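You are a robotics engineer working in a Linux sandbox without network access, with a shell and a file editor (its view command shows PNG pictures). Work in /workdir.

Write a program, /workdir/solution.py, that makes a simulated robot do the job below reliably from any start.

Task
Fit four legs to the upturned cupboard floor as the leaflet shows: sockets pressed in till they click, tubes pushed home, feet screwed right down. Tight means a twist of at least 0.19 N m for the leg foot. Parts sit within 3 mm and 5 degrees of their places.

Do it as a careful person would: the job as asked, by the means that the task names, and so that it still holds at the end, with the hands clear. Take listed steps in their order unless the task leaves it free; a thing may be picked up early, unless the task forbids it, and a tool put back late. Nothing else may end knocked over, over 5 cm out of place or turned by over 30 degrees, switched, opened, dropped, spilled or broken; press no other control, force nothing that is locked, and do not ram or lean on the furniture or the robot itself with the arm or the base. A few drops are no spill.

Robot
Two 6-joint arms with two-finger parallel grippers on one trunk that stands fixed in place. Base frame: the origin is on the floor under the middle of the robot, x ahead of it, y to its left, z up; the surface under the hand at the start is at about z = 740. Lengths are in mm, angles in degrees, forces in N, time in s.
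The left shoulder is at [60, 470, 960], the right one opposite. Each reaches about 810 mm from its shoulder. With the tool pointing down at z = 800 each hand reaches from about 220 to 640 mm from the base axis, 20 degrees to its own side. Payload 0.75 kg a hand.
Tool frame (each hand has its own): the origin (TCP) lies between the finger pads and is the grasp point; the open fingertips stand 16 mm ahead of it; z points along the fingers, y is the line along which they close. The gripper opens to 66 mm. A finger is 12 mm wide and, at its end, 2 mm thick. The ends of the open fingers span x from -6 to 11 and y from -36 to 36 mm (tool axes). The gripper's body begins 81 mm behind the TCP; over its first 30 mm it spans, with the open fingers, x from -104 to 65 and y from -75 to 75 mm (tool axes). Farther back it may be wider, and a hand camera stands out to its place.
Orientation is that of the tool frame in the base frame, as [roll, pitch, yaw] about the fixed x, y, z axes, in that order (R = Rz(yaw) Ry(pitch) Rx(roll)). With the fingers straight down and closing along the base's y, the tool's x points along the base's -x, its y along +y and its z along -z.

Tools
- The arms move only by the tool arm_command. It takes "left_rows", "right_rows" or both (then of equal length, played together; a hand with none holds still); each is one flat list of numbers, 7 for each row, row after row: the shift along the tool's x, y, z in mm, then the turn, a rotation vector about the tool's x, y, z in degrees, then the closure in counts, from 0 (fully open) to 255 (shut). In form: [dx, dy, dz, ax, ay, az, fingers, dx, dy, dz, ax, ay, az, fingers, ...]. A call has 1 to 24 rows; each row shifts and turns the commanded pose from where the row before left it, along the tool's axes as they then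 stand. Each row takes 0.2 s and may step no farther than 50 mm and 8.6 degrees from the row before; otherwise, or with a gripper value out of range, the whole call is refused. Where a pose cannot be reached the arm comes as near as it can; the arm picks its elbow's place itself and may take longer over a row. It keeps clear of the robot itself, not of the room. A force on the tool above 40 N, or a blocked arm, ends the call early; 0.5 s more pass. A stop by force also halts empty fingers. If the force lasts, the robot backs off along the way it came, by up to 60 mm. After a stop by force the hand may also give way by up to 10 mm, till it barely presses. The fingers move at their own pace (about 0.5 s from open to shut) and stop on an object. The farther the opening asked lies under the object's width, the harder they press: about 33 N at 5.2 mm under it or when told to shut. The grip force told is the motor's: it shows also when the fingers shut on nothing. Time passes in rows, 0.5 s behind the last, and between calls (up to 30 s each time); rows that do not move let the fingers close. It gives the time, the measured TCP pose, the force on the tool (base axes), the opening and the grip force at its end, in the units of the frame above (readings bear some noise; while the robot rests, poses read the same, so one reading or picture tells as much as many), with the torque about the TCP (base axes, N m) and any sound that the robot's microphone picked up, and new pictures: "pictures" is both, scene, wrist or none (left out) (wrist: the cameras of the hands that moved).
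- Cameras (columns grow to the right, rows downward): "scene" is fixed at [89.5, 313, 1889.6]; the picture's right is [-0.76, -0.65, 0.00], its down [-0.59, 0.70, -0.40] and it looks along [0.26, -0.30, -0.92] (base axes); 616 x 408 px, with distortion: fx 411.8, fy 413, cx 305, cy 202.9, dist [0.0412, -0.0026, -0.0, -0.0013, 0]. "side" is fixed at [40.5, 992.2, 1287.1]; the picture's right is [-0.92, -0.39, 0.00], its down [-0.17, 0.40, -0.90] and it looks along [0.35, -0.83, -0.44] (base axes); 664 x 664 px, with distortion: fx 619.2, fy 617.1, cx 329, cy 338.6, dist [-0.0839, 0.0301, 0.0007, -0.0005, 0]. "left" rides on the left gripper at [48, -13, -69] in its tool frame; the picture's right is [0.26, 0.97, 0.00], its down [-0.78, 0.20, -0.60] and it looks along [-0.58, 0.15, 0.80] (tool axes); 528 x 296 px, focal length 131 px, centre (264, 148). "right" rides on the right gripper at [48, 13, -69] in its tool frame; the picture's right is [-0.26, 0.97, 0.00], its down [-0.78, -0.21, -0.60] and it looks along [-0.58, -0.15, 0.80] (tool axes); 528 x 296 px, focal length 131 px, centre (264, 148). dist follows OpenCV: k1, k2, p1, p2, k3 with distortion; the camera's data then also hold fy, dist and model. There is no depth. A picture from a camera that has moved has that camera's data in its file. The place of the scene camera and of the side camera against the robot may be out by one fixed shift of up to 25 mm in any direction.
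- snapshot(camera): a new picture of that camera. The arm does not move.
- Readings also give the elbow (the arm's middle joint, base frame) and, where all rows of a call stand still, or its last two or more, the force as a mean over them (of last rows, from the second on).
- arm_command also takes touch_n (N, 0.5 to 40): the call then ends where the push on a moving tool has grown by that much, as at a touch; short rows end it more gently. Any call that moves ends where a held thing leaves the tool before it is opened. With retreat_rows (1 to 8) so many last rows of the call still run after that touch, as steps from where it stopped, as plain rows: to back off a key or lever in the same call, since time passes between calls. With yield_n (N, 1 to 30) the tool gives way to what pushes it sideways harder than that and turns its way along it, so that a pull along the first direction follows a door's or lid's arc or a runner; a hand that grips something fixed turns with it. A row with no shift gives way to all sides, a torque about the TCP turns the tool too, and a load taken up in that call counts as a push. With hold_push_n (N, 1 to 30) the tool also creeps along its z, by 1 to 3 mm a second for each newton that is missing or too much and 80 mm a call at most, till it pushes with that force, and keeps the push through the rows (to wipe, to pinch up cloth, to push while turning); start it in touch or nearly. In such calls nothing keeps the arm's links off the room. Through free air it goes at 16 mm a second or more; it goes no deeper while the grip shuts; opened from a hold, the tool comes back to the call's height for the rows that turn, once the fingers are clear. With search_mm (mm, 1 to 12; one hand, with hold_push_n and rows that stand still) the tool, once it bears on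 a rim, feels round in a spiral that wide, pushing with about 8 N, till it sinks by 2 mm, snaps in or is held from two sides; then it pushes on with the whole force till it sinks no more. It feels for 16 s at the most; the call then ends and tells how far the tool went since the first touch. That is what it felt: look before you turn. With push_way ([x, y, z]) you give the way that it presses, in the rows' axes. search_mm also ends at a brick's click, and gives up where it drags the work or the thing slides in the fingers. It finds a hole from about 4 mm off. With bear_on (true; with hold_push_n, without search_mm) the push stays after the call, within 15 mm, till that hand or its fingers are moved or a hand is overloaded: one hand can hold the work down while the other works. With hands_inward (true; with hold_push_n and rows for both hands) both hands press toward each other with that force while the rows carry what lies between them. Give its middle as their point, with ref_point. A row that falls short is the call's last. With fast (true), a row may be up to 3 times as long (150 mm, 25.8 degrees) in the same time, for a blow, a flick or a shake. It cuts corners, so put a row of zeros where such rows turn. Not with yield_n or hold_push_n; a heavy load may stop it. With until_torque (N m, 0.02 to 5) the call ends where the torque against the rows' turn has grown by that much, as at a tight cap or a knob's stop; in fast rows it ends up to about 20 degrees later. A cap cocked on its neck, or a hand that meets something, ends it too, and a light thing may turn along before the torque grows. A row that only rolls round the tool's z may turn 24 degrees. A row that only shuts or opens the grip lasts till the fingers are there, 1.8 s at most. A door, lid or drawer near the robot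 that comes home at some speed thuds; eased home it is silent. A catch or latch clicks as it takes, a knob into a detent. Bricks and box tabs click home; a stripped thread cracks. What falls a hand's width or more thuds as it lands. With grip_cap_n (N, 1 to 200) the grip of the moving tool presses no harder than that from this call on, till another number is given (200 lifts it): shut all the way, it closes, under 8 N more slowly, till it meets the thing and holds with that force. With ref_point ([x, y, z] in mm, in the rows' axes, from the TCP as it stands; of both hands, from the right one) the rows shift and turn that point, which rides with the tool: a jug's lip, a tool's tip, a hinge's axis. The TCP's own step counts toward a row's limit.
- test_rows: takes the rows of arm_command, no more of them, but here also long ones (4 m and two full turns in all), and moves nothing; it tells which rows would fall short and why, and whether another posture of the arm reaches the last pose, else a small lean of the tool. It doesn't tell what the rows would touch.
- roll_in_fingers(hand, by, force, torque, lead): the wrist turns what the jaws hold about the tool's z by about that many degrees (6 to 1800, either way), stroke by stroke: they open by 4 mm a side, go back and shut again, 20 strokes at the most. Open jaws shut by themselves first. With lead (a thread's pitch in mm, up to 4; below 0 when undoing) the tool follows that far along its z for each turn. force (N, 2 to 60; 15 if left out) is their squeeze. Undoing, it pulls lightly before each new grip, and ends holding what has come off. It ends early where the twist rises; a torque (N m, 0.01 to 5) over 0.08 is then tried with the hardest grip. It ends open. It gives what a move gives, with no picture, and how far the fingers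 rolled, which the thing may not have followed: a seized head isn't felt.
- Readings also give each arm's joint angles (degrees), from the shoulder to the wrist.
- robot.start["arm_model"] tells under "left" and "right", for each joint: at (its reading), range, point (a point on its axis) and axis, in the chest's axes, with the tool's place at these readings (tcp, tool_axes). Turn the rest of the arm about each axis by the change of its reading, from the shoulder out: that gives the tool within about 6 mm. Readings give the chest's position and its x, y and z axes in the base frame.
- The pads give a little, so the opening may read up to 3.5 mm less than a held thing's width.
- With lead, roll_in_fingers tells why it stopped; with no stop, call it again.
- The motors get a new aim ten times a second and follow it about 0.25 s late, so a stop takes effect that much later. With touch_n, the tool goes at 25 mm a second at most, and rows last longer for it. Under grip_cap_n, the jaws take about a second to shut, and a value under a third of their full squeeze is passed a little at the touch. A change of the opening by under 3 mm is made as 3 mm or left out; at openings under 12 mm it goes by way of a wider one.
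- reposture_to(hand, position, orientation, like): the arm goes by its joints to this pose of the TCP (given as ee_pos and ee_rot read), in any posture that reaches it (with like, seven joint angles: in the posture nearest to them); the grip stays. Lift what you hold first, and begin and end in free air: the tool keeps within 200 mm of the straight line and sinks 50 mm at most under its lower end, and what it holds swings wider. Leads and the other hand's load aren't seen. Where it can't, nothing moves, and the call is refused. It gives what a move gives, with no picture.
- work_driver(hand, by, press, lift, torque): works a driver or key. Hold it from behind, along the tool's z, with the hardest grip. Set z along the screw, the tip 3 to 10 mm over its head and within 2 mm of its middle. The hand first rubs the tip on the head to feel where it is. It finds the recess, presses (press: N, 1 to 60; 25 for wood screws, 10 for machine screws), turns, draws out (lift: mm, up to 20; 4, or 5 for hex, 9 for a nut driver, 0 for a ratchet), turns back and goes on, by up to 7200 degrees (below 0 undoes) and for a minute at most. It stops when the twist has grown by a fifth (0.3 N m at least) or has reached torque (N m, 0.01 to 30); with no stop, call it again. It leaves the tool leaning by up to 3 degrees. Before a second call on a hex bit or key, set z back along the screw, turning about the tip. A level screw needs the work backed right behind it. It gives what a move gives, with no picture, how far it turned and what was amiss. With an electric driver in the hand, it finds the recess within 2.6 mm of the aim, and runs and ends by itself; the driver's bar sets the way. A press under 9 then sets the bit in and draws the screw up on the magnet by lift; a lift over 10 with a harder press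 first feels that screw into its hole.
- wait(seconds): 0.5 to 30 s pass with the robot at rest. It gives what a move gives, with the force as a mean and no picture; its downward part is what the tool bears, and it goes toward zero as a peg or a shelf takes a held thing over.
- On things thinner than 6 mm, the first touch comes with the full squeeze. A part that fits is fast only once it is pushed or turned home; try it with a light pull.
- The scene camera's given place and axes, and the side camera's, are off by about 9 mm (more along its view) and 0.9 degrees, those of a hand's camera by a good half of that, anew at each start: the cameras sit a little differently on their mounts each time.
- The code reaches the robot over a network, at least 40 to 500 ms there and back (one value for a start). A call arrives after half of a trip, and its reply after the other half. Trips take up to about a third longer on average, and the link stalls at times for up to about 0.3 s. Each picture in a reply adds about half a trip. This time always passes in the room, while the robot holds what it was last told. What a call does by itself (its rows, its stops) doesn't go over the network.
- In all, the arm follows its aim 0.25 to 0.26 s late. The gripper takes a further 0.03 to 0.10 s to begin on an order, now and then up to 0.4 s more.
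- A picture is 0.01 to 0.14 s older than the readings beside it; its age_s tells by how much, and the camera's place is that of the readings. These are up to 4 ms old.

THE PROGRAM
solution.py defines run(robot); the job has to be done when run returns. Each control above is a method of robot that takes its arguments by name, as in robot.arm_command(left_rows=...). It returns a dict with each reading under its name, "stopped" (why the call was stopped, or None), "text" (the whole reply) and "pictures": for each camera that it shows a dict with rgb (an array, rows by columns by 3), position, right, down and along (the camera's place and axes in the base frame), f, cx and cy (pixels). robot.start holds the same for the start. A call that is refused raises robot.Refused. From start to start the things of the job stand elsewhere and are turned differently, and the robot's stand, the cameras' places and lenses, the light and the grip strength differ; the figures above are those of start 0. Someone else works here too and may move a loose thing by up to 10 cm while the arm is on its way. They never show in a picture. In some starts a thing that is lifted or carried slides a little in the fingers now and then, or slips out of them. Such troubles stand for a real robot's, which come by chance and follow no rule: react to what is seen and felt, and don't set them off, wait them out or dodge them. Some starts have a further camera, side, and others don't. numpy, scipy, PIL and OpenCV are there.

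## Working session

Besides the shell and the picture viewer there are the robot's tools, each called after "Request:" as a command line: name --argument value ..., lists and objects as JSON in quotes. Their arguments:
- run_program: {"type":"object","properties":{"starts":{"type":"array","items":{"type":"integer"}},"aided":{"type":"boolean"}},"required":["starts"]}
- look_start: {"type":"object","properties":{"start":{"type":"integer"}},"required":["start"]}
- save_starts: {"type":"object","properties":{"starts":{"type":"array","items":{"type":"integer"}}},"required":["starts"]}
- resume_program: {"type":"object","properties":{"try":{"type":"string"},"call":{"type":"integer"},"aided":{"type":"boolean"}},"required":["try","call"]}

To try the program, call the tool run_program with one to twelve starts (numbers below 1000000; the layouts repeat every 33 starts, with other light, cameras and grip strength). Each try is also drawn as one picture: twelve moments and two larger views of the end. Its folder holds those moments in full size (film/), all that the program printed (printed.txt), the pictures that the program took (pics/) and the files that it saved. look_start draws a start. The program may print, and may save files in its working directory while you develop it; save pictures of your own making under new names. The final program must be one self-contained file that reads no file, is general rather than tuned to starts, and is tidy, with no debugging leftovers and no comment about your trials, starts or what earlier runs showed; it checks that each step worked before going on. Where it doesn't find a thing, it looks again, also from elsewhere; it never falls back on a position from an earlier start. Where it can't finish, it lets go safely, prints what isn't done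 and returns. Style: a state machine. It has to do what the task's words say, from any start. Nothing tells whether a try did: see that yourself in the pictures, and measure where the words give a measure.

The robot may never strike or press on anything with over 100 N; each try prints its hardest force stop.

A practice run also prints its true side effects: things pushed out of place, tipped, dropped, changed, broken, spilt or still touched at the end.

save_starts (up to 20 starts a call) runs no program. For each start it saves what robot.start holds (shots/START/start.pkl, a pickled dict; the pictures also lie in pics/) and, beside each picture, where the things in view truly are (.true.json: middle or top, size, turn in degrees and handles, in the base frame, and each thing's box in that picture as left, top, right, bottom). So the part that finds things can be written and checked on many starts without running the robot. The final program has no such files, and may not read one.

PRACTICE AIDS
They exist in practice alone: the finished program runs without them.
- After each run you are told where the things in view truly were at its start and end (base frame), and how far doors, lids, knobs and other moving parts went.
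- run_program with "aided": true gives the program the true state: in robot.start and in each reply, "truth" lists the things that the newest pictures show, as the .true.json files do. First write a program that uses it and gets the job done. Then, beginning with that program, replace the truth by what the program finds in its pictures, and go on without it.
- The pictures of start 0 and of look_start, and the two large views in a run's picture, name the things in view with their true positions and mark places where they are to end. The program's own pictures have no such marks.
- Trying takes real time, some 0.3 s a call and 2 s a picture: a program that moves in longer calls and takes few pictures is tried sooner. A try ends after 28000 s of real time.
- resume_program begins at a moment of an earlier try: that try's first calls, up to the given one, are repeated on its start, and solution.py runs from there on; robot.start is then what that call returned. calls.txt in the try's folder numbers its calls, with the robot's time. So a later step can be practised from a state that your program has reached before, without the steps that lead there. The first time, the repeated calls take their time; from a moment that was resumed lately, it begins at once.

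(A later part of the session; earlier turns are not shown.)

```bash
cd /workdir && cat src/h_planning.py src/j_job.py
```

```text
# ---------------------------------------------------------------------------------------------
# Planning routes, grasps and places
# ---------------------------------------------------------------------------------------------

HAND_BLOCKS = [((-40, -76, -110), (30, 76, -64)), ((30, -38, -100), (66, 38, -64)), ((-122, -35, -145), (-40, 35, -85))]
LONGEST_SPAN = 598.0

# Where along its axis a part is gripped from above and, when it is upside down, from below.
GRIP_AT = {"socket": (17.5, -5.0), "tube": (45.0, -47.0), "foot": (15.5, -8.0)}
PITCHES = (0, 15, -15, 30, -30, 38, 45, -45, 50, 55, -55, 125, -125, 135, -135, 150, -150)
LYING = {"socket": 111, "tube": 90, "foot": 78}
SPINS = np.arange(0, 360, 15)


@functools.lru_cache(maxsize=None)
def hand_shape(opening):
    """Points on the hand in the tool's frame, each with the distance that it has to keep."""
    points = []
    for side in (-1, 1):
        tip, root = finger_corners(opening, side).reshape(2, 4, 3)
        for share in (0, 0.08, 0.18, 0.3, 0.45, 0.6, 0.8, 1):
            ring = tip + (root - tip) * share
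            points += [(*point, 6 * share) for point in [*ring, *(ring[:2] + ring[2:]) / 2]]
    for low, high in HAND_BLOCKS:
        axes = [np.linspace(a, b, int((b - a) / 24) + 2) for a, b in zip(low, high)]
        points += [(*point, 8) for point in itertools.product(*axes)]
    points += [(0, 0, -z, 58) for z in (140, 170, 200, 230)]
    return np.array(points)


def grip_width(kind, height):
    return 2 * max(radius for radius, low, high in SHAPES[kind] if low <= height <= high)


def reach(arm, tool):
    """The joint angles for a tool pose, or None if the arm does not reach it with ease."""
    if np.linalg.norm(tool[:3, 3] - tool[:3, 2] * WRIST_TO_TCP - arm.calibration.shoulder) > LONGEST_SPAN:
        return None
    q = arm.calibration.joints(tool)
    easy = -60 < q[1] < 68.5 and q[2] < 160 and abs(q[3]) < 100 and 14 < q[4] < 120 and abs(q[5]) < 168
    return q if easy else None


def strain(q):
    """A cost for postures with a stretched elbow, a straight wrist or a far rolled hand."""
    return max(0, 50 - q[2]) / 6 + max(0, 35 - q[4]) / 6 + abs(q[3]) / 30 + abs(q[5]) / 60


def within_reach(arm, tool):
    """The joint angles for the tool pose, drawn towards the shoulder as far as needed."""
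    inward = unit((arm.shoulder - tool[:3, 3]) * (1, 1, 0))
    for distance in range(0, 300, 10):
        q = reach(arm, shifted(tool, inward * distance))
        if q is not None:
            return q
    return arm.calibration.joints(tool)


def upright_if_nearly(part):
    return standing(part.kind, *part.centre) if part.tilt < 8 else part


def backed_off(tool, distance):
    return shifted(tool, -distance * tool[:3, 2])


def bearing(arm, point):
    return np.degrees(np.arctan2(*(point - arm.shoulder)[1::-1]))


def distance_from(arm, point):
    return np.linalg.norm((point - arm.shoulder)[..., :2], axis=-1)


@dataclass
class Grasp:
    """A tool pose at a part, with the width to be gripped and the opening for the approach."""
    arm: Arm
    part: Part
    tool: np.ndarray
    pitch: float
    width: float
    opening: float
    cost: float

    @property
    def held(self):
        return self.part.moved(inverse(self.tool))


class Planner:
    """Finds postures and routes that keep the hand and its load clear of everything known."""

    def __init__(self, world):
        self.world = world

    def room(self, tools, opening, held=None, but=None):
        """For each tool pose, how far the hand and its load are from touching something."""
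        shape = hand_shape(int(round(opening)))
        if held:
            body = np.vstack([np.linspace(*np.split(solid[::2], 2), 5).reshape(-1, 3) for solid in held.solids()])
            shape = np.vstack([shape, np.c_[body, np.full(len(body), 2.0)]])
        tools = np.array(tools)
        points = shape[:, :3] @ tools[:, :3, :3].transpose(0, 2, 1) + tools[:, None, :3, 3]
        gaps = np.minimum(points[..., 2] - TABLE_Z, 90.0)
        for thing in self.world.blocks() + self.world.parts(but):
            corners = np.vstack(thing.solids())
            near = np.all((points > corners.min(0) - 90) & (points < corners.max(0) + 90), axis=-1)
            gaps[near] = np.minimum(gaps[near], thing.distance(points[near]))
        return np.min(gaps - shape[:, 3], axis=1)

    def route(self, arm, goal):
        """Postures that lead to the goal: straight, or by way of places as little higher as needed."""
        def room_along(postures):
            tools = []
            for a, b in zip(postures, postures[1:]):
                tools += map(arm.calibration.tool, np.linspace(a, b, 2 + int(np.abs(b - a) @ (8, 8, 6, 3, 3, 2) / 22)))
            return self.room(tools, arm.opening, arm.held).min()

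        ends = [arm.tool, arm.calibration.tool(goal)]
        needed = min(16.0, self.room(ends, arm.opening, arm.held).min() - 1.0)
        best = (room_along([arm.q, goal]), [goal])
        for lift, inward in itertools.product((0, 30, 60, 100, 140, 180, 230), (0, 90)):
            if best[0] >= needed:
                break
            height = max(end[2, 3] for end in ends) + lift
            above = [shifted(end, UP * (height - end[2, 3])) for end in ends]
            ways = [within_reach(arm, tool) for tool in above]
            if inward:
                middle = arm.calibration.tool(np.mean(ways, 0))
                ways.insert(1, within_reach(arm, shifted(middle, -inward * heading(bearing(arm, middle[:3, 3])))))
            if all(reach(arm, arm.calibration.tool(q)) is not None for q in ways):
                best = max(best, (room_along([arm.q, *ways, goal]), [*ways, goal]), key=lambda option: option[0])
        if best[0] < min(needed, 0.0) - 4.0:
            raise Trouble(f"no free way for the {arm.side} hand")
        return best[1]

    def easiest(self, arm, options, opening, held=None, but=None, extras=None):
        """Of some options, each a list of tool poses, the index and cost of the best; None if none will do."""
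        postures = [[reach(arm, tool) for tool in tools] for tools in options]
        possible = [k for k, qs in enumerate(postures) if all(q is not None for q in qs)]
        if not possible:
            return None
        rooms = self.room([tool for k in possible for tool in options[k]], opening, held, but)
        rooms = rooms.reshape(len(possible), -1).min(1)
        costs = [(max(map(strain, postures[k])) + max(0, 10 - room) / 2 + (extras[k] if extras else 0), k)
                 for k, room in zip(possible, rooms) if room > 0.5]
        return min(costs)[::-1] if costs else None

    def grasp(self, arm, part, pitch):
        """The best grasp in which the tool is pitched so much against the part's axis, or None."""
        height = GRIP_AT[part.kind][abs(pitch) > 90]
        width = grip_width(part.kind, height)
        tools = [part.frame @ pose(tool_down(spin, pitch), UP * height) for spin in SPINS]
        tools = [tool for tool in tools if angle_between(tool[:3, 2], -UP) < 64]
        options = [[tool, backed_off(tool, 25), backed_off(tool, 55), shifted(tool, UP * 35)] for tool in tools]
        for opening in sorted({min(FULL_OPENING, width + extra) for extra in (20, 12)}, reverse=True):
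            best = self.easiest(arm, options, opening, but=part)
            if best:
                tool = tools[best[0]]
                cost = best[1] + min(abs(pitch), 180 - abs(pitch)) / 12 + angle_between(tool[:3, 2], -UP) / 20
                return Grasp(arm, part, tool, pitch, width, opening, cost)
        return None

    def placing(self, arm, held, target, opening, but=None, hover=30.0, outlook=None):
        """The best tool pose in which the held part is the target, with the camera towards the outlook, or None."""
        tools = [target.frame @ pose(rot_z(spin)) @ inverse(held.frame) for spin in SPINS]
        tools = [tool for tool in tools if angle_between(tool[:3, 2], -UP) < 64]
        options = [[tool, shifted(tool, UP * hover), backed_off(tool, hover)] for tool in tools]
        extras = [0 if outlook is None else max(0, angle_between(tool[:3, 0], outlook) - 40) / 15 for tool in tools]
        best = self.easiest(arm, options, opening, but=but, extras=extras)
        return tools[best[0]] if best else None

    def sliding(self, arm, goal):
        """A tool pose just over the middle of the panel, from which the arm can draw the panel to the goal."""
        middle = transform(self.world.panel, (0, -12, FINGERTIP_Z + 8))
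        tools = [pose(tool_down(bearing(arm, middle), lean) @ rot_z(roll), middle)
                 for lean in (0, 10, 20, 30) for roll in (0, -30, 30, -60, 60)]
        tools = [tool for tool in tools if reach(arm, goal @ inverse(self.world.panel) @ tool) is not None]
        best = self.easiest(arm, [[tool, shifted(tool, UP * 30)] for tool in tools], FULL_OPENING,
                            extras=[angle_between(tool[:3, 2], -UP) / 10 for tool in tools])
        if best is None:
            raise Trouble("no posture for sliding the panel")
        return tools[best[0]]

    def free_spots(self, part, on_panel, keep_clear):
        """Level places with room for a part to stand, and how much room each has."""
        world = self.world
        spots = level_grid(pose(), (200, 700), (-700, 700), 20.0).reshape(-1, 3)
        on_board = board_of(world.panel).lies_under(spots, -25) & on_panel
        spots[:, 2] = np.where(on_board, BOARD_Z, TABLE_Z)
        room = world.inside_table(spots) - 15.0
        room = np.minimum(room, np.where(on_board, np.inf, board_of(world.panel).distance(spots + UP * 10)))
        for thing in [lip_of(world.panel), ROBOT_DECK] + world.racks + world.leaflets + world.parts(but=part) + list(keep_clear):
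            room = np.minimum(room, thing.distance(spots + UP * 10))
        for index in range(len(HOLES)):
            room = np.minimum(room, np.linalg.norm(spots - world.hole(index), axis=1))
        return spots[room > 38], room[room > 38]

    def grasps(self, part, arms, pitches=PITCHES):
        return [grasp for arm in arms for pitch in pitches if (grasp := self.grasp(arm, part, pitch))]

    def places_for(self, grasp, spots, rooms, taker, lean, tilt):
        """Some spots, each with its cost, that both the grasping arm and a taker with a lean can reach."""
        own_lean = abs(abs(grasp.pitch) - tilt)
        spans = [distance_from(arm, spots) - WRIST_TO_TCP * np.sin(np.radians(angle))
                 for arm, angle in ((grasp.arm, own_lean), (taker, lean))]
        far, near = np.max(spans, 0), np.min(spans, 0)
        costs = (grasp.cost + np.linalg.norm(spots - grasp.part.centre, axis=1) / 150 + np.maximum(0, 90 - rooms) / 12
                 + np.maximum(0, far - 520) / 15 + np.maximum(0, 330 - near) / 20)
        chosen = []
        for k in np.argsort(costs):
            if far[k] < 574 and own_lean < 60 and all(np.linalg.norm(spots[k] - spot) > 25 for _, spot in chosen):
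                chosen.append((costs[k], spots[k]))
            if len(chosen) == 8:
                break
        return chosen

    def staging(self, grasps, takers, lean=0, tilt=0, on_panel=True, keep_clear=()):
        """One of the grasps, and a place to set its part down where a taker gets it with so much lean."""
        if not grasps:
            return None
        part = grasps[0].part
        spots, rooms = self.free_spots(part, on_panel, keep_clear)
        options = [(cost, grasp, taker, spot) for grasp in grasps for taker in takers
                   for cost, spot in self.places_for(grasp, spots, rooms, taker, lean, tilt)]
        for _, grasp, taker, spot in sorted(options, key=lambda option: option[0]):
            for turn in (180, 135, -135, 90, -90, 0) if tilt else (0,):
                target = resting(part.kind, tilt, bearing(grasp.arm, spot) + turn, spot)
                if (self.placing(grasp.arm, grasp.held, target, grasp.opening, but=part) is not None
                        and self.without(part).grasps(target, [taker], (45, -45, 55, -55) if tilt else (lean,))):
                    return grasp, target
        return None

    def bringing(self, parts, workers, arms):
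        """A grasp and a place that bring one of the parts nearer to being fitted by a worker."""
        options = [self.grasps(part, arms) for part in parts]
        for grasps in options:
            if plan := self.staging(grasps, workers):
                return plan
        for grasps in options:
            reachers = {grasp.arm for grasp in grasps}
            leans = () if reachers & set(workers) else (30, 45)
            for lean in leans:
                if plan := self.staging(grasps, workers, lean):
                    return plan
            if all(grasp.pitch for grasp in grasps) and (plan := self.staging(grasps, arms)):
                return plan
        for part, grasps in zip(parts, options):
            if part.tilt > 100 and (plan := self.staging(grasps, arms, tilt=LYING[part.kind])):
                return plan
        for part in parts:
            around = [Box(pose(None, part.centre), (-100, -100, -100), (100, 100, 100))]
            for other in sorted(self.without(part).world.loose, key=lambda p: np.linalg.norm(p.centre - part.centre)):
                if around[0].lies_under(other.centre, 25) and (plan := self.clearing(other, arms, keep_clear=around)):
                    return plan
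        return None

    def clearing(self, part, arms, **where):
        """A grasp and a place that take a part out of the way."""
        grasps = self.grasps(upright_if_nearly(part), arms)
        return self.staging(grasps, arms, **where) or self.staging(grasps, arms, tilt=LYING[part.kind], **where)

    def without(self, part):
        others = self.world.parts(but=part)
        return Planner(replace(self.world, loose=[other for other in self.world.loose if other in others]))


# How far from a shoulder each kind of part is fitted, and how far its hole may overhang the table.
WORK_RADIUS = {"socket": 580.0, "tube": 572.0, "foot": 566.0}
OVERHANG = {"socket": 3.0, "tube": 15.0, "foot": 3.0}


def workable(world, panel, hole, kind, arm, margin=0.0):
    """Whether an arm can fit a part of this kind at a hole, with the panel in this pose."""
    place = transform(panel, (*HOLES[hole], 0.0))
    return (260 < distance_from(arm, place) < WORK_RADIUS[kind] - margin
            and world.inside_table(place) + TABLE_TRIM > margin - OVERHANG[kind])


def footprint(panel):
    """The block that the panel with its lip takes up on the table."""
    return Box(panel, lip_of(panel).low, board_of(panel).high)


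def best_panel_pose(world, home, tasks, arms):
    """The place between the racks at which most tasks (kind, hole) can be done, those of the first kind foremost."""
    deck = [(ROBOT_DECK.high[0], y, TABLE_Z) for y in range(-300, 301, 50)]
    rim = np.vstack([deck] + [np.linspace(*rack.solids()[0][[k, k + 4]], 12) for rack in world.racks for k in (0, 2)])
    options = []
    for x, y in itertools.product(np.arange(-175, 60, 5), np.arange(-35, 36, 5)):
        panel = home @ pose(None, (x, y, 0))
        if world.inside_table(panel[:3, 3]) > 12 and footprint(panel).distance(rim).min() > 10:
            doable = [any(workable(world, panel, hole, kind, arm, 6.0) for arm in arms) for kind, hole in tasks]
            now = sum(done for done, (kind, _) in zip(doable, tasks) if kind == tasks[0][0])
            way = np.linalg.norm(panel[:3, 3] - world.panel[:3, 3])
            options.append((1000 * now + 100 * sum(doable) - 0.3 * way - 0.4 * abs(y), x, y))
    _, x, y = max(options, default=(0, 0, 0))
    return home @ pose(None, (x, y, 0))


# ---------------------------------------------------------------------------------------------
# The state machine
# ---------------------------------------------------------------------------------------------

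MOST_STEPS = 260
MOST_TROUBLES = 24


class State(enum.Enum):
    PREPARE = enum.auto()
    SURVEY = enum.auto()
    CHOOSE = enum.auto()
    SLIDE = enum.auto()
    PICK = enum.auto()
    SET_DOWN = enum.auto()
    FIT = enum.auto()
    SCREW = enum.auto()
    RECOVER = enum.auto()
    FINISH = enum.auto()
    DONE = enum.auto()


class Job:
    """Each state is a method that does one step and gives the next state."""

    def __init__(self, robot):
        self.robot = robot
        self.arms = [Arm(robot, "left"), Arm(robot, "right")]
        self.world = self.skills = self.planner = self.home = None
        self.grasp = self.hole = self.target = self.panel_goal = None
        self.troubles, self.steps, self.surveys = [], 0, 0

    def run(self, state=State.PREPARE):
        while state is not State.DONE:
            state = self.step(state)

    def step(self, state):
        self.steps += 1
        if self.steps > MOST_STEPS or len(self.troubles) > MOST_TROUBLES:
            state = State.FINISH
        try:
            return getattr(self, state.name.lower())()
        except (Trouble, self.robot.Refused) as trouble:
            self.troubles.append(trouble)
            return State.RECOVER

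    def take_over(self, arm):
        """Parks the arm that worked last, if the other one is to work now."""
        if arm is not self.arm:
            park(self.arm, self.planner)
            self.arm = arm

    def prepare(self):
        """Finds the panel, calibrates both arms on it and maps the table."""
        for arm in self.arms:
            arm.anchor()
            park(arm)
        picture = self.robot.snapshot(camera="scene")["pictures"]["scene"]
        scene = View(picture, camera_pose(picture))
        fit = find_panel(scene)
        if fit.share < 0.5:
            raise Trouble("the panel is not in sight")
        panel, spread = levelled(fit.frame), (25, 25, 2)
        for arm in self.arms:
            shots = calibration_shots(arm, panel)
            park(arm)
            arm.calibration, panel, agreeing = calibrate(arm.calibration, shots, panel, spread)
            if agreeing < 6:
                raise Trouble(f"the {arm.side} arm's pictures of the panel do not agree")
            spread = (2, 2, 0.3)
        scene.camera = panel @ inverse(fit.frame) @ scene.camera
        self.home, self.world = panel, map_table(scene, panel)
        self.world.loose = find_parts([scene], self.world, panel[:3, 3], 750.0)
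        self.skills = Skills(self.world)
        self.planner = self.skills.planner
        return State.SURVEY

    def survey(self):
        """Looks over the whole table with both hands."""
        views = []
        for arm in sorted(self.arms, key=lambda a: a is not self.arm):
            self.take_over(arm)
            views += self.skills.sweep(arm, self.surveys)
        self.surveys += 1
        self.world.loose = find_parts(views, self.world, self.world.panel[:3, 3], 750.0)
        return State.CHOOSE

    def places(self, panel):
        """The holes that are next in turn, each with an arm that reaches it on a panel in this pose."""
        tasks = self.world.tasks()
        return [(hole, arm) for kind, hole in tasks for arm in self.arms
                if kind == tasks[0][0] and workable(self.world, panel, hole, kind, arm)]

    def choose(self):
        """Decides on the next step."""
        world, tasks = self.world, self.world.tasks()
        if not tasks:
            self.panel_goal = self.home
            return State.SLIDE if np.linalg.norm((world.panel - self.home)[:3, 3]) > 15 else State.FINISH
        kind, places = tasks[0][0], self.places(world.panel)
        for hole, arm in places:
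            if kind in world.legs[hole]:
                self.take_over(arm)
                self.hole = hole
                return State.SCREW
        holes = {hole for k, hole in tasks if k == kind}
        if holes != {hole for hole, _ in places}:
            self.panel_goal = best_panel_pose(world, self.home, tasks, self.arms)
            then = {hole for hole, _ in self.places(self.panel_goal)}
            if then == holes or (then and not places):
                return State.SLIDE
        if not places:
            raise Trouble("the panel cannot be brought within reach")
        parts = [upright_if_nearly(part) for part in world.loose if part.kind == kind]
        if not parts:
            raise Trouble(f"no loose {kind} is in sight")
        workers = [arm for arm in self.arms if any(arm is worker for _, worker in places)]
        direct = [(grasp.cost + np.linalg.norm(part.centre - world.hole(hole)) / 200, grasp, hole)
                  for part in parts for grasp in self.planner.grasps(part, workers, [0])
                  for hole, arm in places if arm is grasp.arm]
        if direct:
            _, self.grasp, self.hole = min(direct, key=lambda option: option[0])
            self.target = None
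            return State.PICK
        parts.sort(key=lambda part: min(distance_from(arm, part.centre) for arm in self.arms))
        return self.move_part(self.planner.bringing(parts, workers, self.arms), f"no {kind} can be reached")

    def move_part(self, plan, complaint):
        if plan is None:
            raise Trouble(complaint)
        self.grasp, self.target = plan
        return State.PICK

    def slide(self):
        """Clears the panel's way, part by part, and then slides the panel."""
        world, goal = self.world, self.panel_goal
        swept = [footprint(pose(goal[:3, :3], place)) for place in np.linspace(world.panel[:3, 3], goal[:3, 3], 6)]
        for part in world.loose:
            low = part.points() * (1, 1, 0) + UP * (TABLE_Z + 5)
            if min(box.distance(low).min() for box in swept[1:]) < 9:
                plan = self.planner.clearing(part, self.arms, on_panel=False, keep_clear=swept)
                return self.move_part(plan, f"a {part.kind} is in the panel's way")
        self.take_over(min(self.arms, key=lambda arm: max(distance_from(arm, p[:3, 3]) for p in (world.panel, goal))))
        self.skills.slide_panel(self.arm, goal)
        return State.CHOOSE

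    def pick(self):
        self.take_over(self.grasp.arm)
        if not self.skills.pick(self.grasp):
            return State.SURVEY if self.world.missing() else State.CHOOSE
        return State.FIT if self.target is None else State.SET_DOWN

    def set_down(self):
        self.skills.set_down(self.arm, self.target, self.grasp.opening)
        return State.CHOOSE

    def fit(self):
        skill = {"socket": self.skills.fit_socket, "tube": self.skills.fit_tube, "foot": self.skills.start_foot}
        skill[self.arm.held.kind](self.arm, self.hole)
        return State.CHOOSE

    def screw(self):
        self.skills.screw_down(self.arm, self.hole)
        return State.CHOOSE

    def recover(self):
        """Backs the hand off, finds the panel and the parts again, and puts down what the hand holds."""
        if self.world is None:
            return State.PREPARE
        arm, world, place = self.arm, self.world, self.arm.tool[:3, 3]
        self.skills.get_clear(arm)
        self.skills.locate_panel(arm)
        if arm.held:
            held = replace(self.grasp, part=arm.load, tool=arm.tool)
            plan = self.planner.staging([held], [arm]) or self.planner.staging([held], [arm], tilt=LYING[arm.held.kind])
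            if plan is None:
                raise Trouble(f"there is no place for the {arm.held.kind}")
            self.target = plan[1]
            return State.SET_DOWN
        if world.missing() and self.grasp and self.target is None and self.grasp.part.kind not in world.legs[self.hole]:
            self.skills.see_seat(arm, self.hole, self.grasp.part.kind)
        if not any(map(world.on_seat, world.loose)):
            self.skills.look_around(arm, place)
        return State.SURVEY if world.missing() else State.CHOOSE

    def finish(self):
        """Lets go, parks the arms and tells what is not done."""
        for arm in self.arms if self.world else ():
            with contextlib.suppress(Trouble, self.robot.Refused):
                if arm.held:
                    self.skills.lower_until_it_rests(arm, self.world.floor(arm.load.centre))
                    self.skills.let_go(arm, FULL_OPENING)
            with contextlib.suppress(Trouble, self.robot.Refused):
                park(arm, self.planner)
        tasks = self.world.tasks() if self.world else [(kind, hole) for kind in KINDS for hole in range(len(HOLES))]
        if tasks:
            print("Not done:", ", ".join(f"{kind} of leg {hole + 1}" for kind, hole in tasks))
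            print("Last trouble:", self.troubles[-1] if self.troubles else "too many steps")
        return State.DONE


def run(robot):
    Job(robot).run()
```

```bash
cd /workdir && cat src/c_view.py src/d_parts.py
```

```text
# ---------------------------------------------------------------------------------------------
# Pictures
# ---------------------------------------------------------------------------------------------

RED, YELLOW = 0, 1


def camera_pose(picture):
    """The camera's pose as the robot gives it."""
    left, _, right = np.linalg.svd(np.array([picture[k] for k in ("right", "down", "along")], float).T)
    return pose(left @ right, picture["position"])


class View:
    """A picture without distortion, with the pose of its camera and its colour cues."""

    def __init__(self, picture, camera):
        self.camera = camera
        self.focal = np.array([picture["f"], picture.get("fy", picture["f"])])
        self.centre = np.array([picture["cx"], picture["cy"]]) - 0.5
        rgb = np.asarray(picture["rgb"], np.float32)
        self.size = rgb.shape[:2]
        self.blocked = np.zeros(self.size, np.uint8)
        if picture.get("dist") is not None:
            matrix = np.array([[self.focal[0], 0, self.centre[0]], [0, self.focal[1], self.centre[1]], [0, 0, 1]])
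            lens = np.array(picture["dist"], float)
            rgb = cv2.undistort(rgb, matrix, lens)
            self.blocked[cv2.undistort(np.ones(self.size, np.float32), matrix, lens) < 0.99] = 1
        self.rgb = cv2.GaussianBlur(rgb, (0, 0), 0.6) + 4.0
        self.log = np.log(self.rgb + 4.0)
        level = np.percentile(self.rgb[..., 0], 85)
        self.channels = [self.rgb[..., 0] / level, 3.0 * np.log(self.rgb[..., 1] / self.rgb[..., 2])]

    @property
    def eye(self):
        return self.camera[:3, 3]

    def local(self, points):
        return (np.asarray(points, float) - self.eye) @ self.camera[:3, :3]

    def project(self, points):
        """Pixels of points; those behind the camera fall far outside the picture."""
        local = self.local(points)
        pixels = local[..., :2] / np.maximum(local[..., 2:], 1.0) * self.focal + self.centre
        return np.where(local[..., 2:] > 1.0, pixels, -1e4)

    def rays(self, pixels):
        flat = (pixels - self.centre) / self.focal
        return np.concatenate([flat, np.ones_like(flat[..., :1])], -1) @ self.camera[:3, :3].T

    def sample(self, image, pixels, outside=np.nan):
        return map_coordinates(image, [pixels[..., 1], pixels[..., 0]], order=1, cval=outside, output=float)

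    def paint(self, mask, corners, value=1):
        """Fills the outline of a convex solid, as far as it lies in front of the camera."""
        local = self.local(corners)
        front, back = local[local[:, 2] > 3.0], local[local[:, 2] <= 3.0]
        if not len(front):
            return mask
        if len(back):
            a, b = np.repeat(front, len(back), 0), np.tile(back, (len(front), 1))
            front = np.vstack([front, a + (b - a) * ((a[:, 2] - 3.0) / (a[:, 2] - b[:, 2]))[:, None]])
        pixels = front[:, :2] / front[:, 2:] * self.focal + self.centre
        cv2.fillConvexPoly(mask, cv2.convexHull(np.round(pixels * 8).astype(np.int32)), value, cv2.LINE_8, 3)
        return mask

    def mask(self, solids, grow=0):
        """Where the solids are in the picture, grown by some pixels."""
        mask = np.zeros(self.size, np.uint8)
        for corners in solids:
            self.paint(mask, corners)
        return cv2.dilate(mask, np.ones((2 * grow + 1,) * 2, np.uint8)) if grow else mask

    def block_hand(self, tool, opening, margin):
        solids = [finger_corners(opening, side, margin) for side in (-1, 1)] + [RAIL]
        self.blocked |= self.mask([transform(tool, corners) for corners in solids], grow=1)

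    def from_above(self, image, grid):
        """An image laid over a grid of points; nan where the camera does not see them."""
        pixels = self.project(grid)
        seen = self.sample(self.blocked, pixels, 1.0) == 0
        return np.where(seen, self.sample(image, pixels), np.nan)


def level_grid(frame, x_range, y_range, step):
    """Points of a frame's xy plane; x runs along the first axis."""
    x, y = np.meshgrid(np.arange(*x_range, step), np.arange(*y_range, step), indexing="ij")
    return transform(frame, np.stack([x, y, np.zeros_like(x)], -1))


def best_match(layers, grid, template, angles, allowed=None):
    """Where and how turned a template (a function of x and y that gives weights) fits best."""
    step = np.linalg.norm(grid[1, 0] - grid[0, 0])
    offsets = level_grid(pose(), (-300, 300 + step / 2), (-300, 300 + step / 2), step)
    layers = [np.nan_to_num(layer).astype(np.float32) for layer in layers]
    best = (-np.inf, None, None)
    for angle in angles:
        local = offsets @ rot_z(angle)
        score = sum(cv2.filter2D(layer, -1, weights.astype(np.float32), borderType=cv2.BORDER_CONSTANT)
                    for layer, weights in zip(layers, template(local[..., 0], local[..., 1])))
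        if allowed is not None:
            score = np.where(allowed, score, -np.inf)
        index = np.unravel_index(np.argmax(score), score.shape)
        if score[index] > best[0]:
            best = (score[index], grid[index], angle)
    return best[0] * step ** 2, best[1], best[2]


# ---------------------------------------------------------------------------------------------
# Fitting models to the edges in pictures
# ---------------------------------------------------------------------------------------------

@dataclass
class Edges:
    """Points of a model's outline; across each normal the picture's channel should rise."""
    points: np.ndarray
    normals: np.ndarray
    channel: np.ndarray

    @staticmethod
    def along(view, points, tangents, uphill, channel, busy):
        """Keeps those of the points that are in plain sight; uphill is a direction in the picture."""
        pixels = view.project(points)
        direction = view.project(points + 0.1 * tangents) - pixels
        normals = unit(np.stack([-direction[:, 1], direction[:, 0]], -1))
        normals *= np.sign(np.sum(normals * uphill, -1, keepdims=True))
        keep = (view.sample(busy, pixels, 1.0) == 0) & (np.abs(normals).sum(-1) > 0)
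        return Edges(points[keep], normals[keep], np.full(keep.sum(), channel))

    @staticmethod
    def join(pieces):
        return Edges(*(np.concatenate(column) for column in
                       zip(*((e.points, e.normals, e.channel) for e in pieces))))

    def only(self, keep):
        return Edges(self.points[keep], self.normals[keep], self.channel[keep])


@dataclass
class Fit:
    """A fitted pose, the share of the outline that the pictures confirm, and its information."""
    frame: np.ndarray
    found: int
    share: float
    information: np.ndarray


def find_steps(view, edges, reach):
    """For each outline point the pixel of the clearest rise within reach, and whether there is one."""
    pixels = view.project(edges.points)
    offsets = np.arange(-reach - 1.5, reach + 1.51, 0.5)
    lines = pixels[:, None] + edges.normals[:, None] * offsets[None, :, None]
    values = np.zeros(lines.shape[:2])
    for index, image in enumerate(view.channels):
        chosen = edges.channel == index
        values[chosen] = view.sample(image, lines[chosen])
    rise = np.nan_to_num(values[:, 4:] - values[:, :-4], nan=-1.0)
    offsets = offsets[2:-2]
    peak = np.argmax(rise * (1 - 0.4 * (offsets / (reach + 1)) ** 2), axis=1)
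    inner = np.clip(peak, 1, len(offsets) - 2)
    rows = np.arange(len(peak))
    before, top, after = (rise[rows, inner + k] for k in (-1, 0, 1))
    shift = offsets[inner] + np.clip(0.25 * (before - after) / np.minimum(before - 2 * top + after, -1e-6), -0.5, 0.5)
    return pixels + edges.normals * shift[:, None], (peak == inner) & (top > 0.06)


def align(views, outline, frame, pivot, spread, reaches, axes=np.eye(3)):
    """Moves a model until its outline lies on the pictures' edges.

    outline(view, frame) gives the model's Edges. The model may turn about the pivot and shift by
    about spread (degrees about, then mm along the axes).
    """
    scale = np.kron(np.eye(2), axes.T) / np.asarray(spread, float)[:, None]
    prior = scale.T @ scale
    twist = np.zeros(6)
    errors, expected, information = np.zeros(0), 0, np.zeros((6, 6))
    for reach in reaches:
        motion = about(pivot, from_rotvec(twist[:3]), twist[3:])
        slopes, errors, expected = [np.zeros((0, 6))], [np.zeros(0)], 0
        for view in views:
            edges = outline(view, motion @ frame)
            if not len(edges.points):
                continue
            expected += len(edges.points)
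            steps, found = find_steps(view, edges, reach)
            edges, steps = edges.only(found), steps[found]
            local = view.local(edges.points)
            across = edges.normals * view.focal / local[:, 2:]
            pull = np.c_[across, -np.sum(across * local[:, :2], 1) / local[:, 2]] @ view.camera[:3, :3].T
            slopes.append(np.c_[np.radians(np.cross(edges.points - pivot - twist[3:], pull)), pull])
            errors.append(np.sum((steps - view.project(edges.points)) * edges.normals, 1))
        slopes, errors = np.vstack(slopes), np.concatenate(errors)
        change = np.zeros(6)
        for width in np.array([0.6, 0.4, 0.25, 0.2, 0.2]) * max(reach, 2.5):
            weights = 1 / (1 + ((errors - slopes @ change) / width) ** 2)
            information = (slopes.T * weights) @ slopes
            change = np.linalg.solve(information + prior, (slopes.T * weights) @ errors - prior @ twist)
        twist = twist + change
        errors = errors - slopes @ change
    found = int(np.sum(np.abs(errors) < 1.0))
    return Fit(about(pivot, from_rotvec(twist[:3]), twist[3:]) @ frame, found, found / max(expected, 1), information)


# ---------------------------------------------------------------------------------------------
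# The panel
# ---------------------------------------------------------------------------------------------

def panel_edges(view, panel, busy):
    """The edges of the board, the lip and the holes, as this camera sees them."""
    eye = transform(inverse(panel), view.eye)
    low, top = TABLE_Z - BOARD_Z, LIP_Z - BOARD_Z
    (x, y), lip = BOARD_HALF, -BOARD_HALF[1] - LIP_WIDTH
    lines = [((-x, -y + 12), (-x, y - 3), low if eye[0] < -x else 0, (1, 0), YELLOW),
             ((x, -y + 12), (x, y - 3), low if eye[0] > x else 0, (-1, 0), YELLOW),
             ((-x + 3, y), (x - 3, y), low if eye[1] > y else 0, (0, -1), YELLOW),
             ((-x + 8, -y), (x - 8, -y), 0 if eye[1] > -y else top, (0, 1), RED),
             ((-x + 8, lip), (x - 8, lip), low if eye[1] < lip else top, (0, -1), RED)]
    curves = []
    for start, end, z, uphill, channel in lines:
        points = np.linspace((*start, z), (*end, z), int(np.linalg.norm(np.subtract(end, start)) / 4))
        curves.append((points, unit(points[1] - points[0]), np.array([*uphill, 0.0]), channel))
    ring = np.array([heading(a) for a in range(0, 360, 30)])
    curves += [((*hole, 0) + HOLE_RADIUS * ring, np.cross(UP, ring), ring, RED) for hole in HOLES]
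    pieces = []
    for points, tangents, uphill, channel in curves:
        world = transform(panel, points)
        uphill = view.project(transform(panel, points + 0.1 * uphill)) - view.project(world)
        pieces.append(Edges.along(view, world, tangents @ panel[:3, :3].T, uphill, channel, busy))
    return Edges.join(pieces)


def panel_template(x, y):
    def within(margin):
        return (np.abs(x) < BOARD_HALF[0] + margin) & (np.abs(y) < BOARD_HALF[1] + margin)
    lip = (np.abs(x) < BOARD_HALF[0]) & (np.abs(y + BOARD_HALF[1] + LIP_WIDTH / 2) < LIP_WIDTH / 2)
    return [1.0 * within(0) + 1.0 * (within(0) & ~within(-30)) - 2.0 * (within(32) & ~within(0)), 2.0 * lip]


def search_panel(view, guess, reach, turn):
    """Finds the panel roughly, by its yellow board and its blue lip, near a guessed pose."""
    grid = level_grid(guess, (-reach - 170, reach + 170), (-reach - 250, reach + 250), 5.0)
    red, green, blue = (view.from_above(view.log[..., k], grid) for k in range(3))
    if np.isfinite(red).sum() < 500:
        return guess
    bright = red > np.nanpercentile(red, 80) - 0.45
    yellow = green - blue
    split = np.mean(np.percentile(yellow[bright], [20, 90]))
    board = np.where(bright & (red - green < 0.35), np.clip((yellow - split) / 0.05, -1, 1), 0.0)
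    lip = ~bright & (blue - red > np.median((blue - red)[bright]) + 0.35)
    allowed = np.linalg.norm(grid - guess[:3, 3], axis=-1) <= reach
    _, middle, angle = best_match([board, lip], grid, panel_template, np.arange(-turn, turn + 0.1, 3.0), allowed)
    return pose(guess[:3, :3] @ rot_z(angle), middle)


def align_panel(view, guess, doubt, tight=1.0):
    """Fits the panel in a hand camera's picture, trying start points up to doubt mm from the guess."""
    def outline(v, frame):
        return panel_edges(v, frame, v.blocked)

    pivot = np.array([*view.eye[:2], BOARD_Z])
    spread = np.array([4, 4, 4, 15, 15, 10])
    steps = np.arange(-doubt, doubt + 1, 20)
    fits = [align([view], outline, shifted(guess, (x, y, 0)), pivot, spread * tight, (8, 6, 4, 3))
            for x in steps for y in steps]
    best = max(fits, key=lambda fit: fit.found * fit.share)
    return align([view], outline, best.frame, pivot, spread, (3, 2, 2))


# ---------------------------------------------------------------------------------------------
# The parts
# ---------------------------------------------------------------------------------------------

CIRCLE = np.array([heading(a) for a in np.arange(0, 360, 7.5)])


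@dataclass(eq=False)
class Part:
    """A socket, tube or foot; its frame's z runs along its axis, upward when it is fitted."""
    kind: str
    frame: np.ndarray

    @property
    def centre(self):
        return self.frame[:3, 3]

    @property
    def axis(self):
        return self.frame[:3, 2]

    @property
    def tilt(self):
        return angle_between(self.axis, UP)

    def moved(self, motion):
        return Part(self.kind, motion @ self.frame)

    def solids(self, margin=0.0):
        """For each of its cylinders, points around both ends."""
        return [transform(self.frame, np.vstack([CIRCLE[::2] * (radius + margin) + UP * z
                                                 for z in (low - margin, high + margin)]))
                for radius, low, high in SHAPES[self.kind]]

    def points(self):
        return np.vstack(self.solids())

    def distance(self, points):
        """How far points are from the part's surface; negative inside."""
        local = transform(inverse(self.frame), points)
        radius, low, high = SHAPES[self.kind].T
        sideways = np.hypot(local[..., 0], local[..., 1])[..., None] - radius
        lengthways = np.maximum(low - local[..., 2:], local[..., 2:] - high)
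        outside = np.hypot(np.maximum(sideways, 0), np.maximum(lengthways, 0))
        return np.min(outside + np.minimum(np.maximum(sideways, lengthways), 0), axis=-1)

    def covers(self, view, pixels):
        """Whether the rays of these pixels meet the part."""
        origin = transform(inverse(self.frame), view.eye)
        rays = view.rays(pixels) @ self.frame[:3, :3]
        radius, low, high = SHAPES[self.kind].T
        flat = np.sum(rays[:, :2] ** 2, 1, keepdims=True) + 1e-12
        nearest = -(rays[:, :2] @ origin[:2])[:, None] / flat
        square = nearest ** 2 - (origin[:2] @ origin[:2] - radius ** 2) / flat
        half = np.sqrt(np.maximum(square, 0))
        ends = (np.stack([low, high])[:, None] - origin[2]) / (rays[:, 2:] + 1e-12)
        return np.any(np.maximum(nearest - half, ends.min(0)) < np.minimum(nearest + half, ends.max(0)), axis=1)

    def edges(self, view, busy):
        """The part's outline against a lighter background."""
        eye = transform(inverse(self.frame), view.eye)
        away, towards = np.hypot(eye[0], eye[1]), np.degrees(np.arctan2(eye[1], eye[0]))
        points, tangents, middles = [], [], []
        for radius, low, high in SHAPES[self.kind]:
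            count = len(points)
            for z in (low, high):
                points.append(CIRCLE * radius + UP * z)
                tangents.append(np.cross(UP, CIRCLE))
            if away > radius:
                heights = np.arange(low + 1.5, high, 3.0)[:, None] * UP
                for side in (-1, 1):
                    points.append(radius * heading(towards + side * np.degrees(np.arccos(radius / away))) + heights)
                    tangents.append(np.tile(UP, (len(heights), 1)))
            middles += [np.tile(UP * (low + high) / 2, (len(p), 1)) for p in points[count:]]
        points, middles = (transform(self.frame, np.vstack(p)) for p in (points, middles))
        edges = Edges.along(view, points, np.vstack(tangents) @ self.frame[:3, :3].T,
                            view.project(points) - view.project(middles), RED, busy)
        pixels = view.project(edges.points)
        return edges.only(~self.covers(view, pixels + 0.4 * edges.normals)
                          & ~self.covers(view, pixels + 2.0 * edges.normals))


def standing(kind, x, y, z):
    return Part(kind, pose(None, (x, y, z)))


def resting(kind, tilt, direction, place):
    """A part that is tilted towards a direction and has its lowest point at the place's height."""
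    part = Part(kind, pose(rot_z(direction) @ rot_y(tilt)))
    return Part(kind, shifted(part.frame, place - UP * part.points()[:, 2].min()))


def outline_of(things):
    return [solid for thing in things for solid in thing.solids()]


def align_part(views, part, others, spread, reaches, axes=np.eye(3), floor=-np.inf):
    """Fits a part's outline, leaving out what is sunk in a floor or has other dark things by it."""
    busy = {id(view): view.blocked | view.mask(others, grow=3) for view in views}

    def outline(view, frame):
        edges = Part(part.kind, frame).edges(view, busy[id(view)])
        return edges.only(edges.points[:, 2] > floor - 3)

    return align(views, outline, part.frame, part.centre, spread, reaches, axes)


# ---------------------------------------------------------------------------------------------
# What is known of the table and the things on it
# ---------------------------------------------------------------------------------------------

@dataclass(eq=False)
class Box:
    """A block between two corners in a frame."""
    frame: np.ndarray
    low: np.ndarray
    high: np.ndarray

    def solids(self, margin=0.0):
        return [transform(self.frame, box_corners(np.subtract(self.low, margin), np.add(self.high, margin)))]

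    def distance(self, points):
        local = transform(inverse(self.frame), points)
        beyond = np.maximum(self.low - local, local - self.high)
        return np.linalg.norm(np.maximum(beyond, 0), axis=-1) + np.minimum(beyond.max(-1), 0)

    def lies_under(self, points, margin=0.0):
        local = transform(inverse(self.frame), points)
        return np.maximum(self.low - local, local - self.high)[..., :2].max(-1) < margin


ROBOT_DECK = Box(pose(), (-250, -650, 700), (174, 650, 835))


def board_of(panel):
    return Box(panel, (*-BOARD_HALF, TABLE_Z - BOARD_Z), (*BOARD_HALF, 0.0))


def lip_of(panel):
    x, y = BOARD_HALF
    return Box(panel, (-x, -y - LIP_WIDTH, TABLE_Z - BOARD_Z), (x, -y, LIP_Z - BOARD_Z))


@dataclass
class World:
    """The panel's pose, the table's outline, the fixed things, and the loose and fitted parts."""
    panel: np.ndarray
    table: np.ndarray
    racks: list = field(default_factory=list)
    leaflets: list = field(default_factory=list)
    loose: list = field(default_factory=list)
    legs: list = field(default_factory=lambda: [[] for _ in HOLES])
    tight: set = field(default_factory=set)

    def hole(self, index, z=BOARD_Z):
        return transform(self.panel, (*HOLES[index], z - BOARD_Z))

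    def corner_way(self, index):
        """The direction from a hole to its corner of the panel."""
        return self.panel[:3, :3] @ unit((*np.sign(HOLES[index]), 0.0))

    def on_seat(self, part):
        """Whether a loose part stands in or on a seat."""
        return part.tilt < 15 and any(np.linalg.norm((part.centre - self.hole(k))[:2]) < 7 for k in range(len(HOLES)))

    def missing(self):
        """How many parts are not accounted for."""
        counts = collections.Counter(part.kind for part in self.parts())
        return sum(max(0, len(HOLES) - counts[kind]) for kind in KINDS)

    def tasks(self):
        """What is still to be done, as (kind, hole), in the order of the leaflet."""
        return [(kind, hole) for kind in KINDS for hole, leg in enumerate(self.legs)
                if kind not in leg or (kind == "foot" and hole not in self.tight)]

    def fitted(self):
        return [standing(kind, *self.hole(index, FITTED_Z[kind]))
                for index, leg in enumerate(self.legs) for kind in leg]

    def blocks(self):
        return [board_of(self.panel), lip_of(self.panel), ROBOT_DECK] + self.racks + self.leaflets

    def parts(self, but=None):
        """All parts, but for the one that is at the place of the given part."""
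        return self.fitted() + [part for part in self.loose if not (but and np.linalg.norm(part.centre - but.centre) < 15)]

    def inside_table(self, points):
        """How far points are inside the table's outline."""
        along = unit(np.roll(self.table, -1, 0) - self.table)
        inward = np.cross(UP, along)
        return np.min(np.asarray(points) @ inward.T - np.sum(inward * self.table, 1), axis=-1)

    def floor(self, point):
        """The height of the surface under a point."""
        if board_of(self.panel).lies_under(point):
            return BOARD_Z
        return RACK_Z if any(rack.lies_under(point) for rack in self.racks) else TABLE_Z
```

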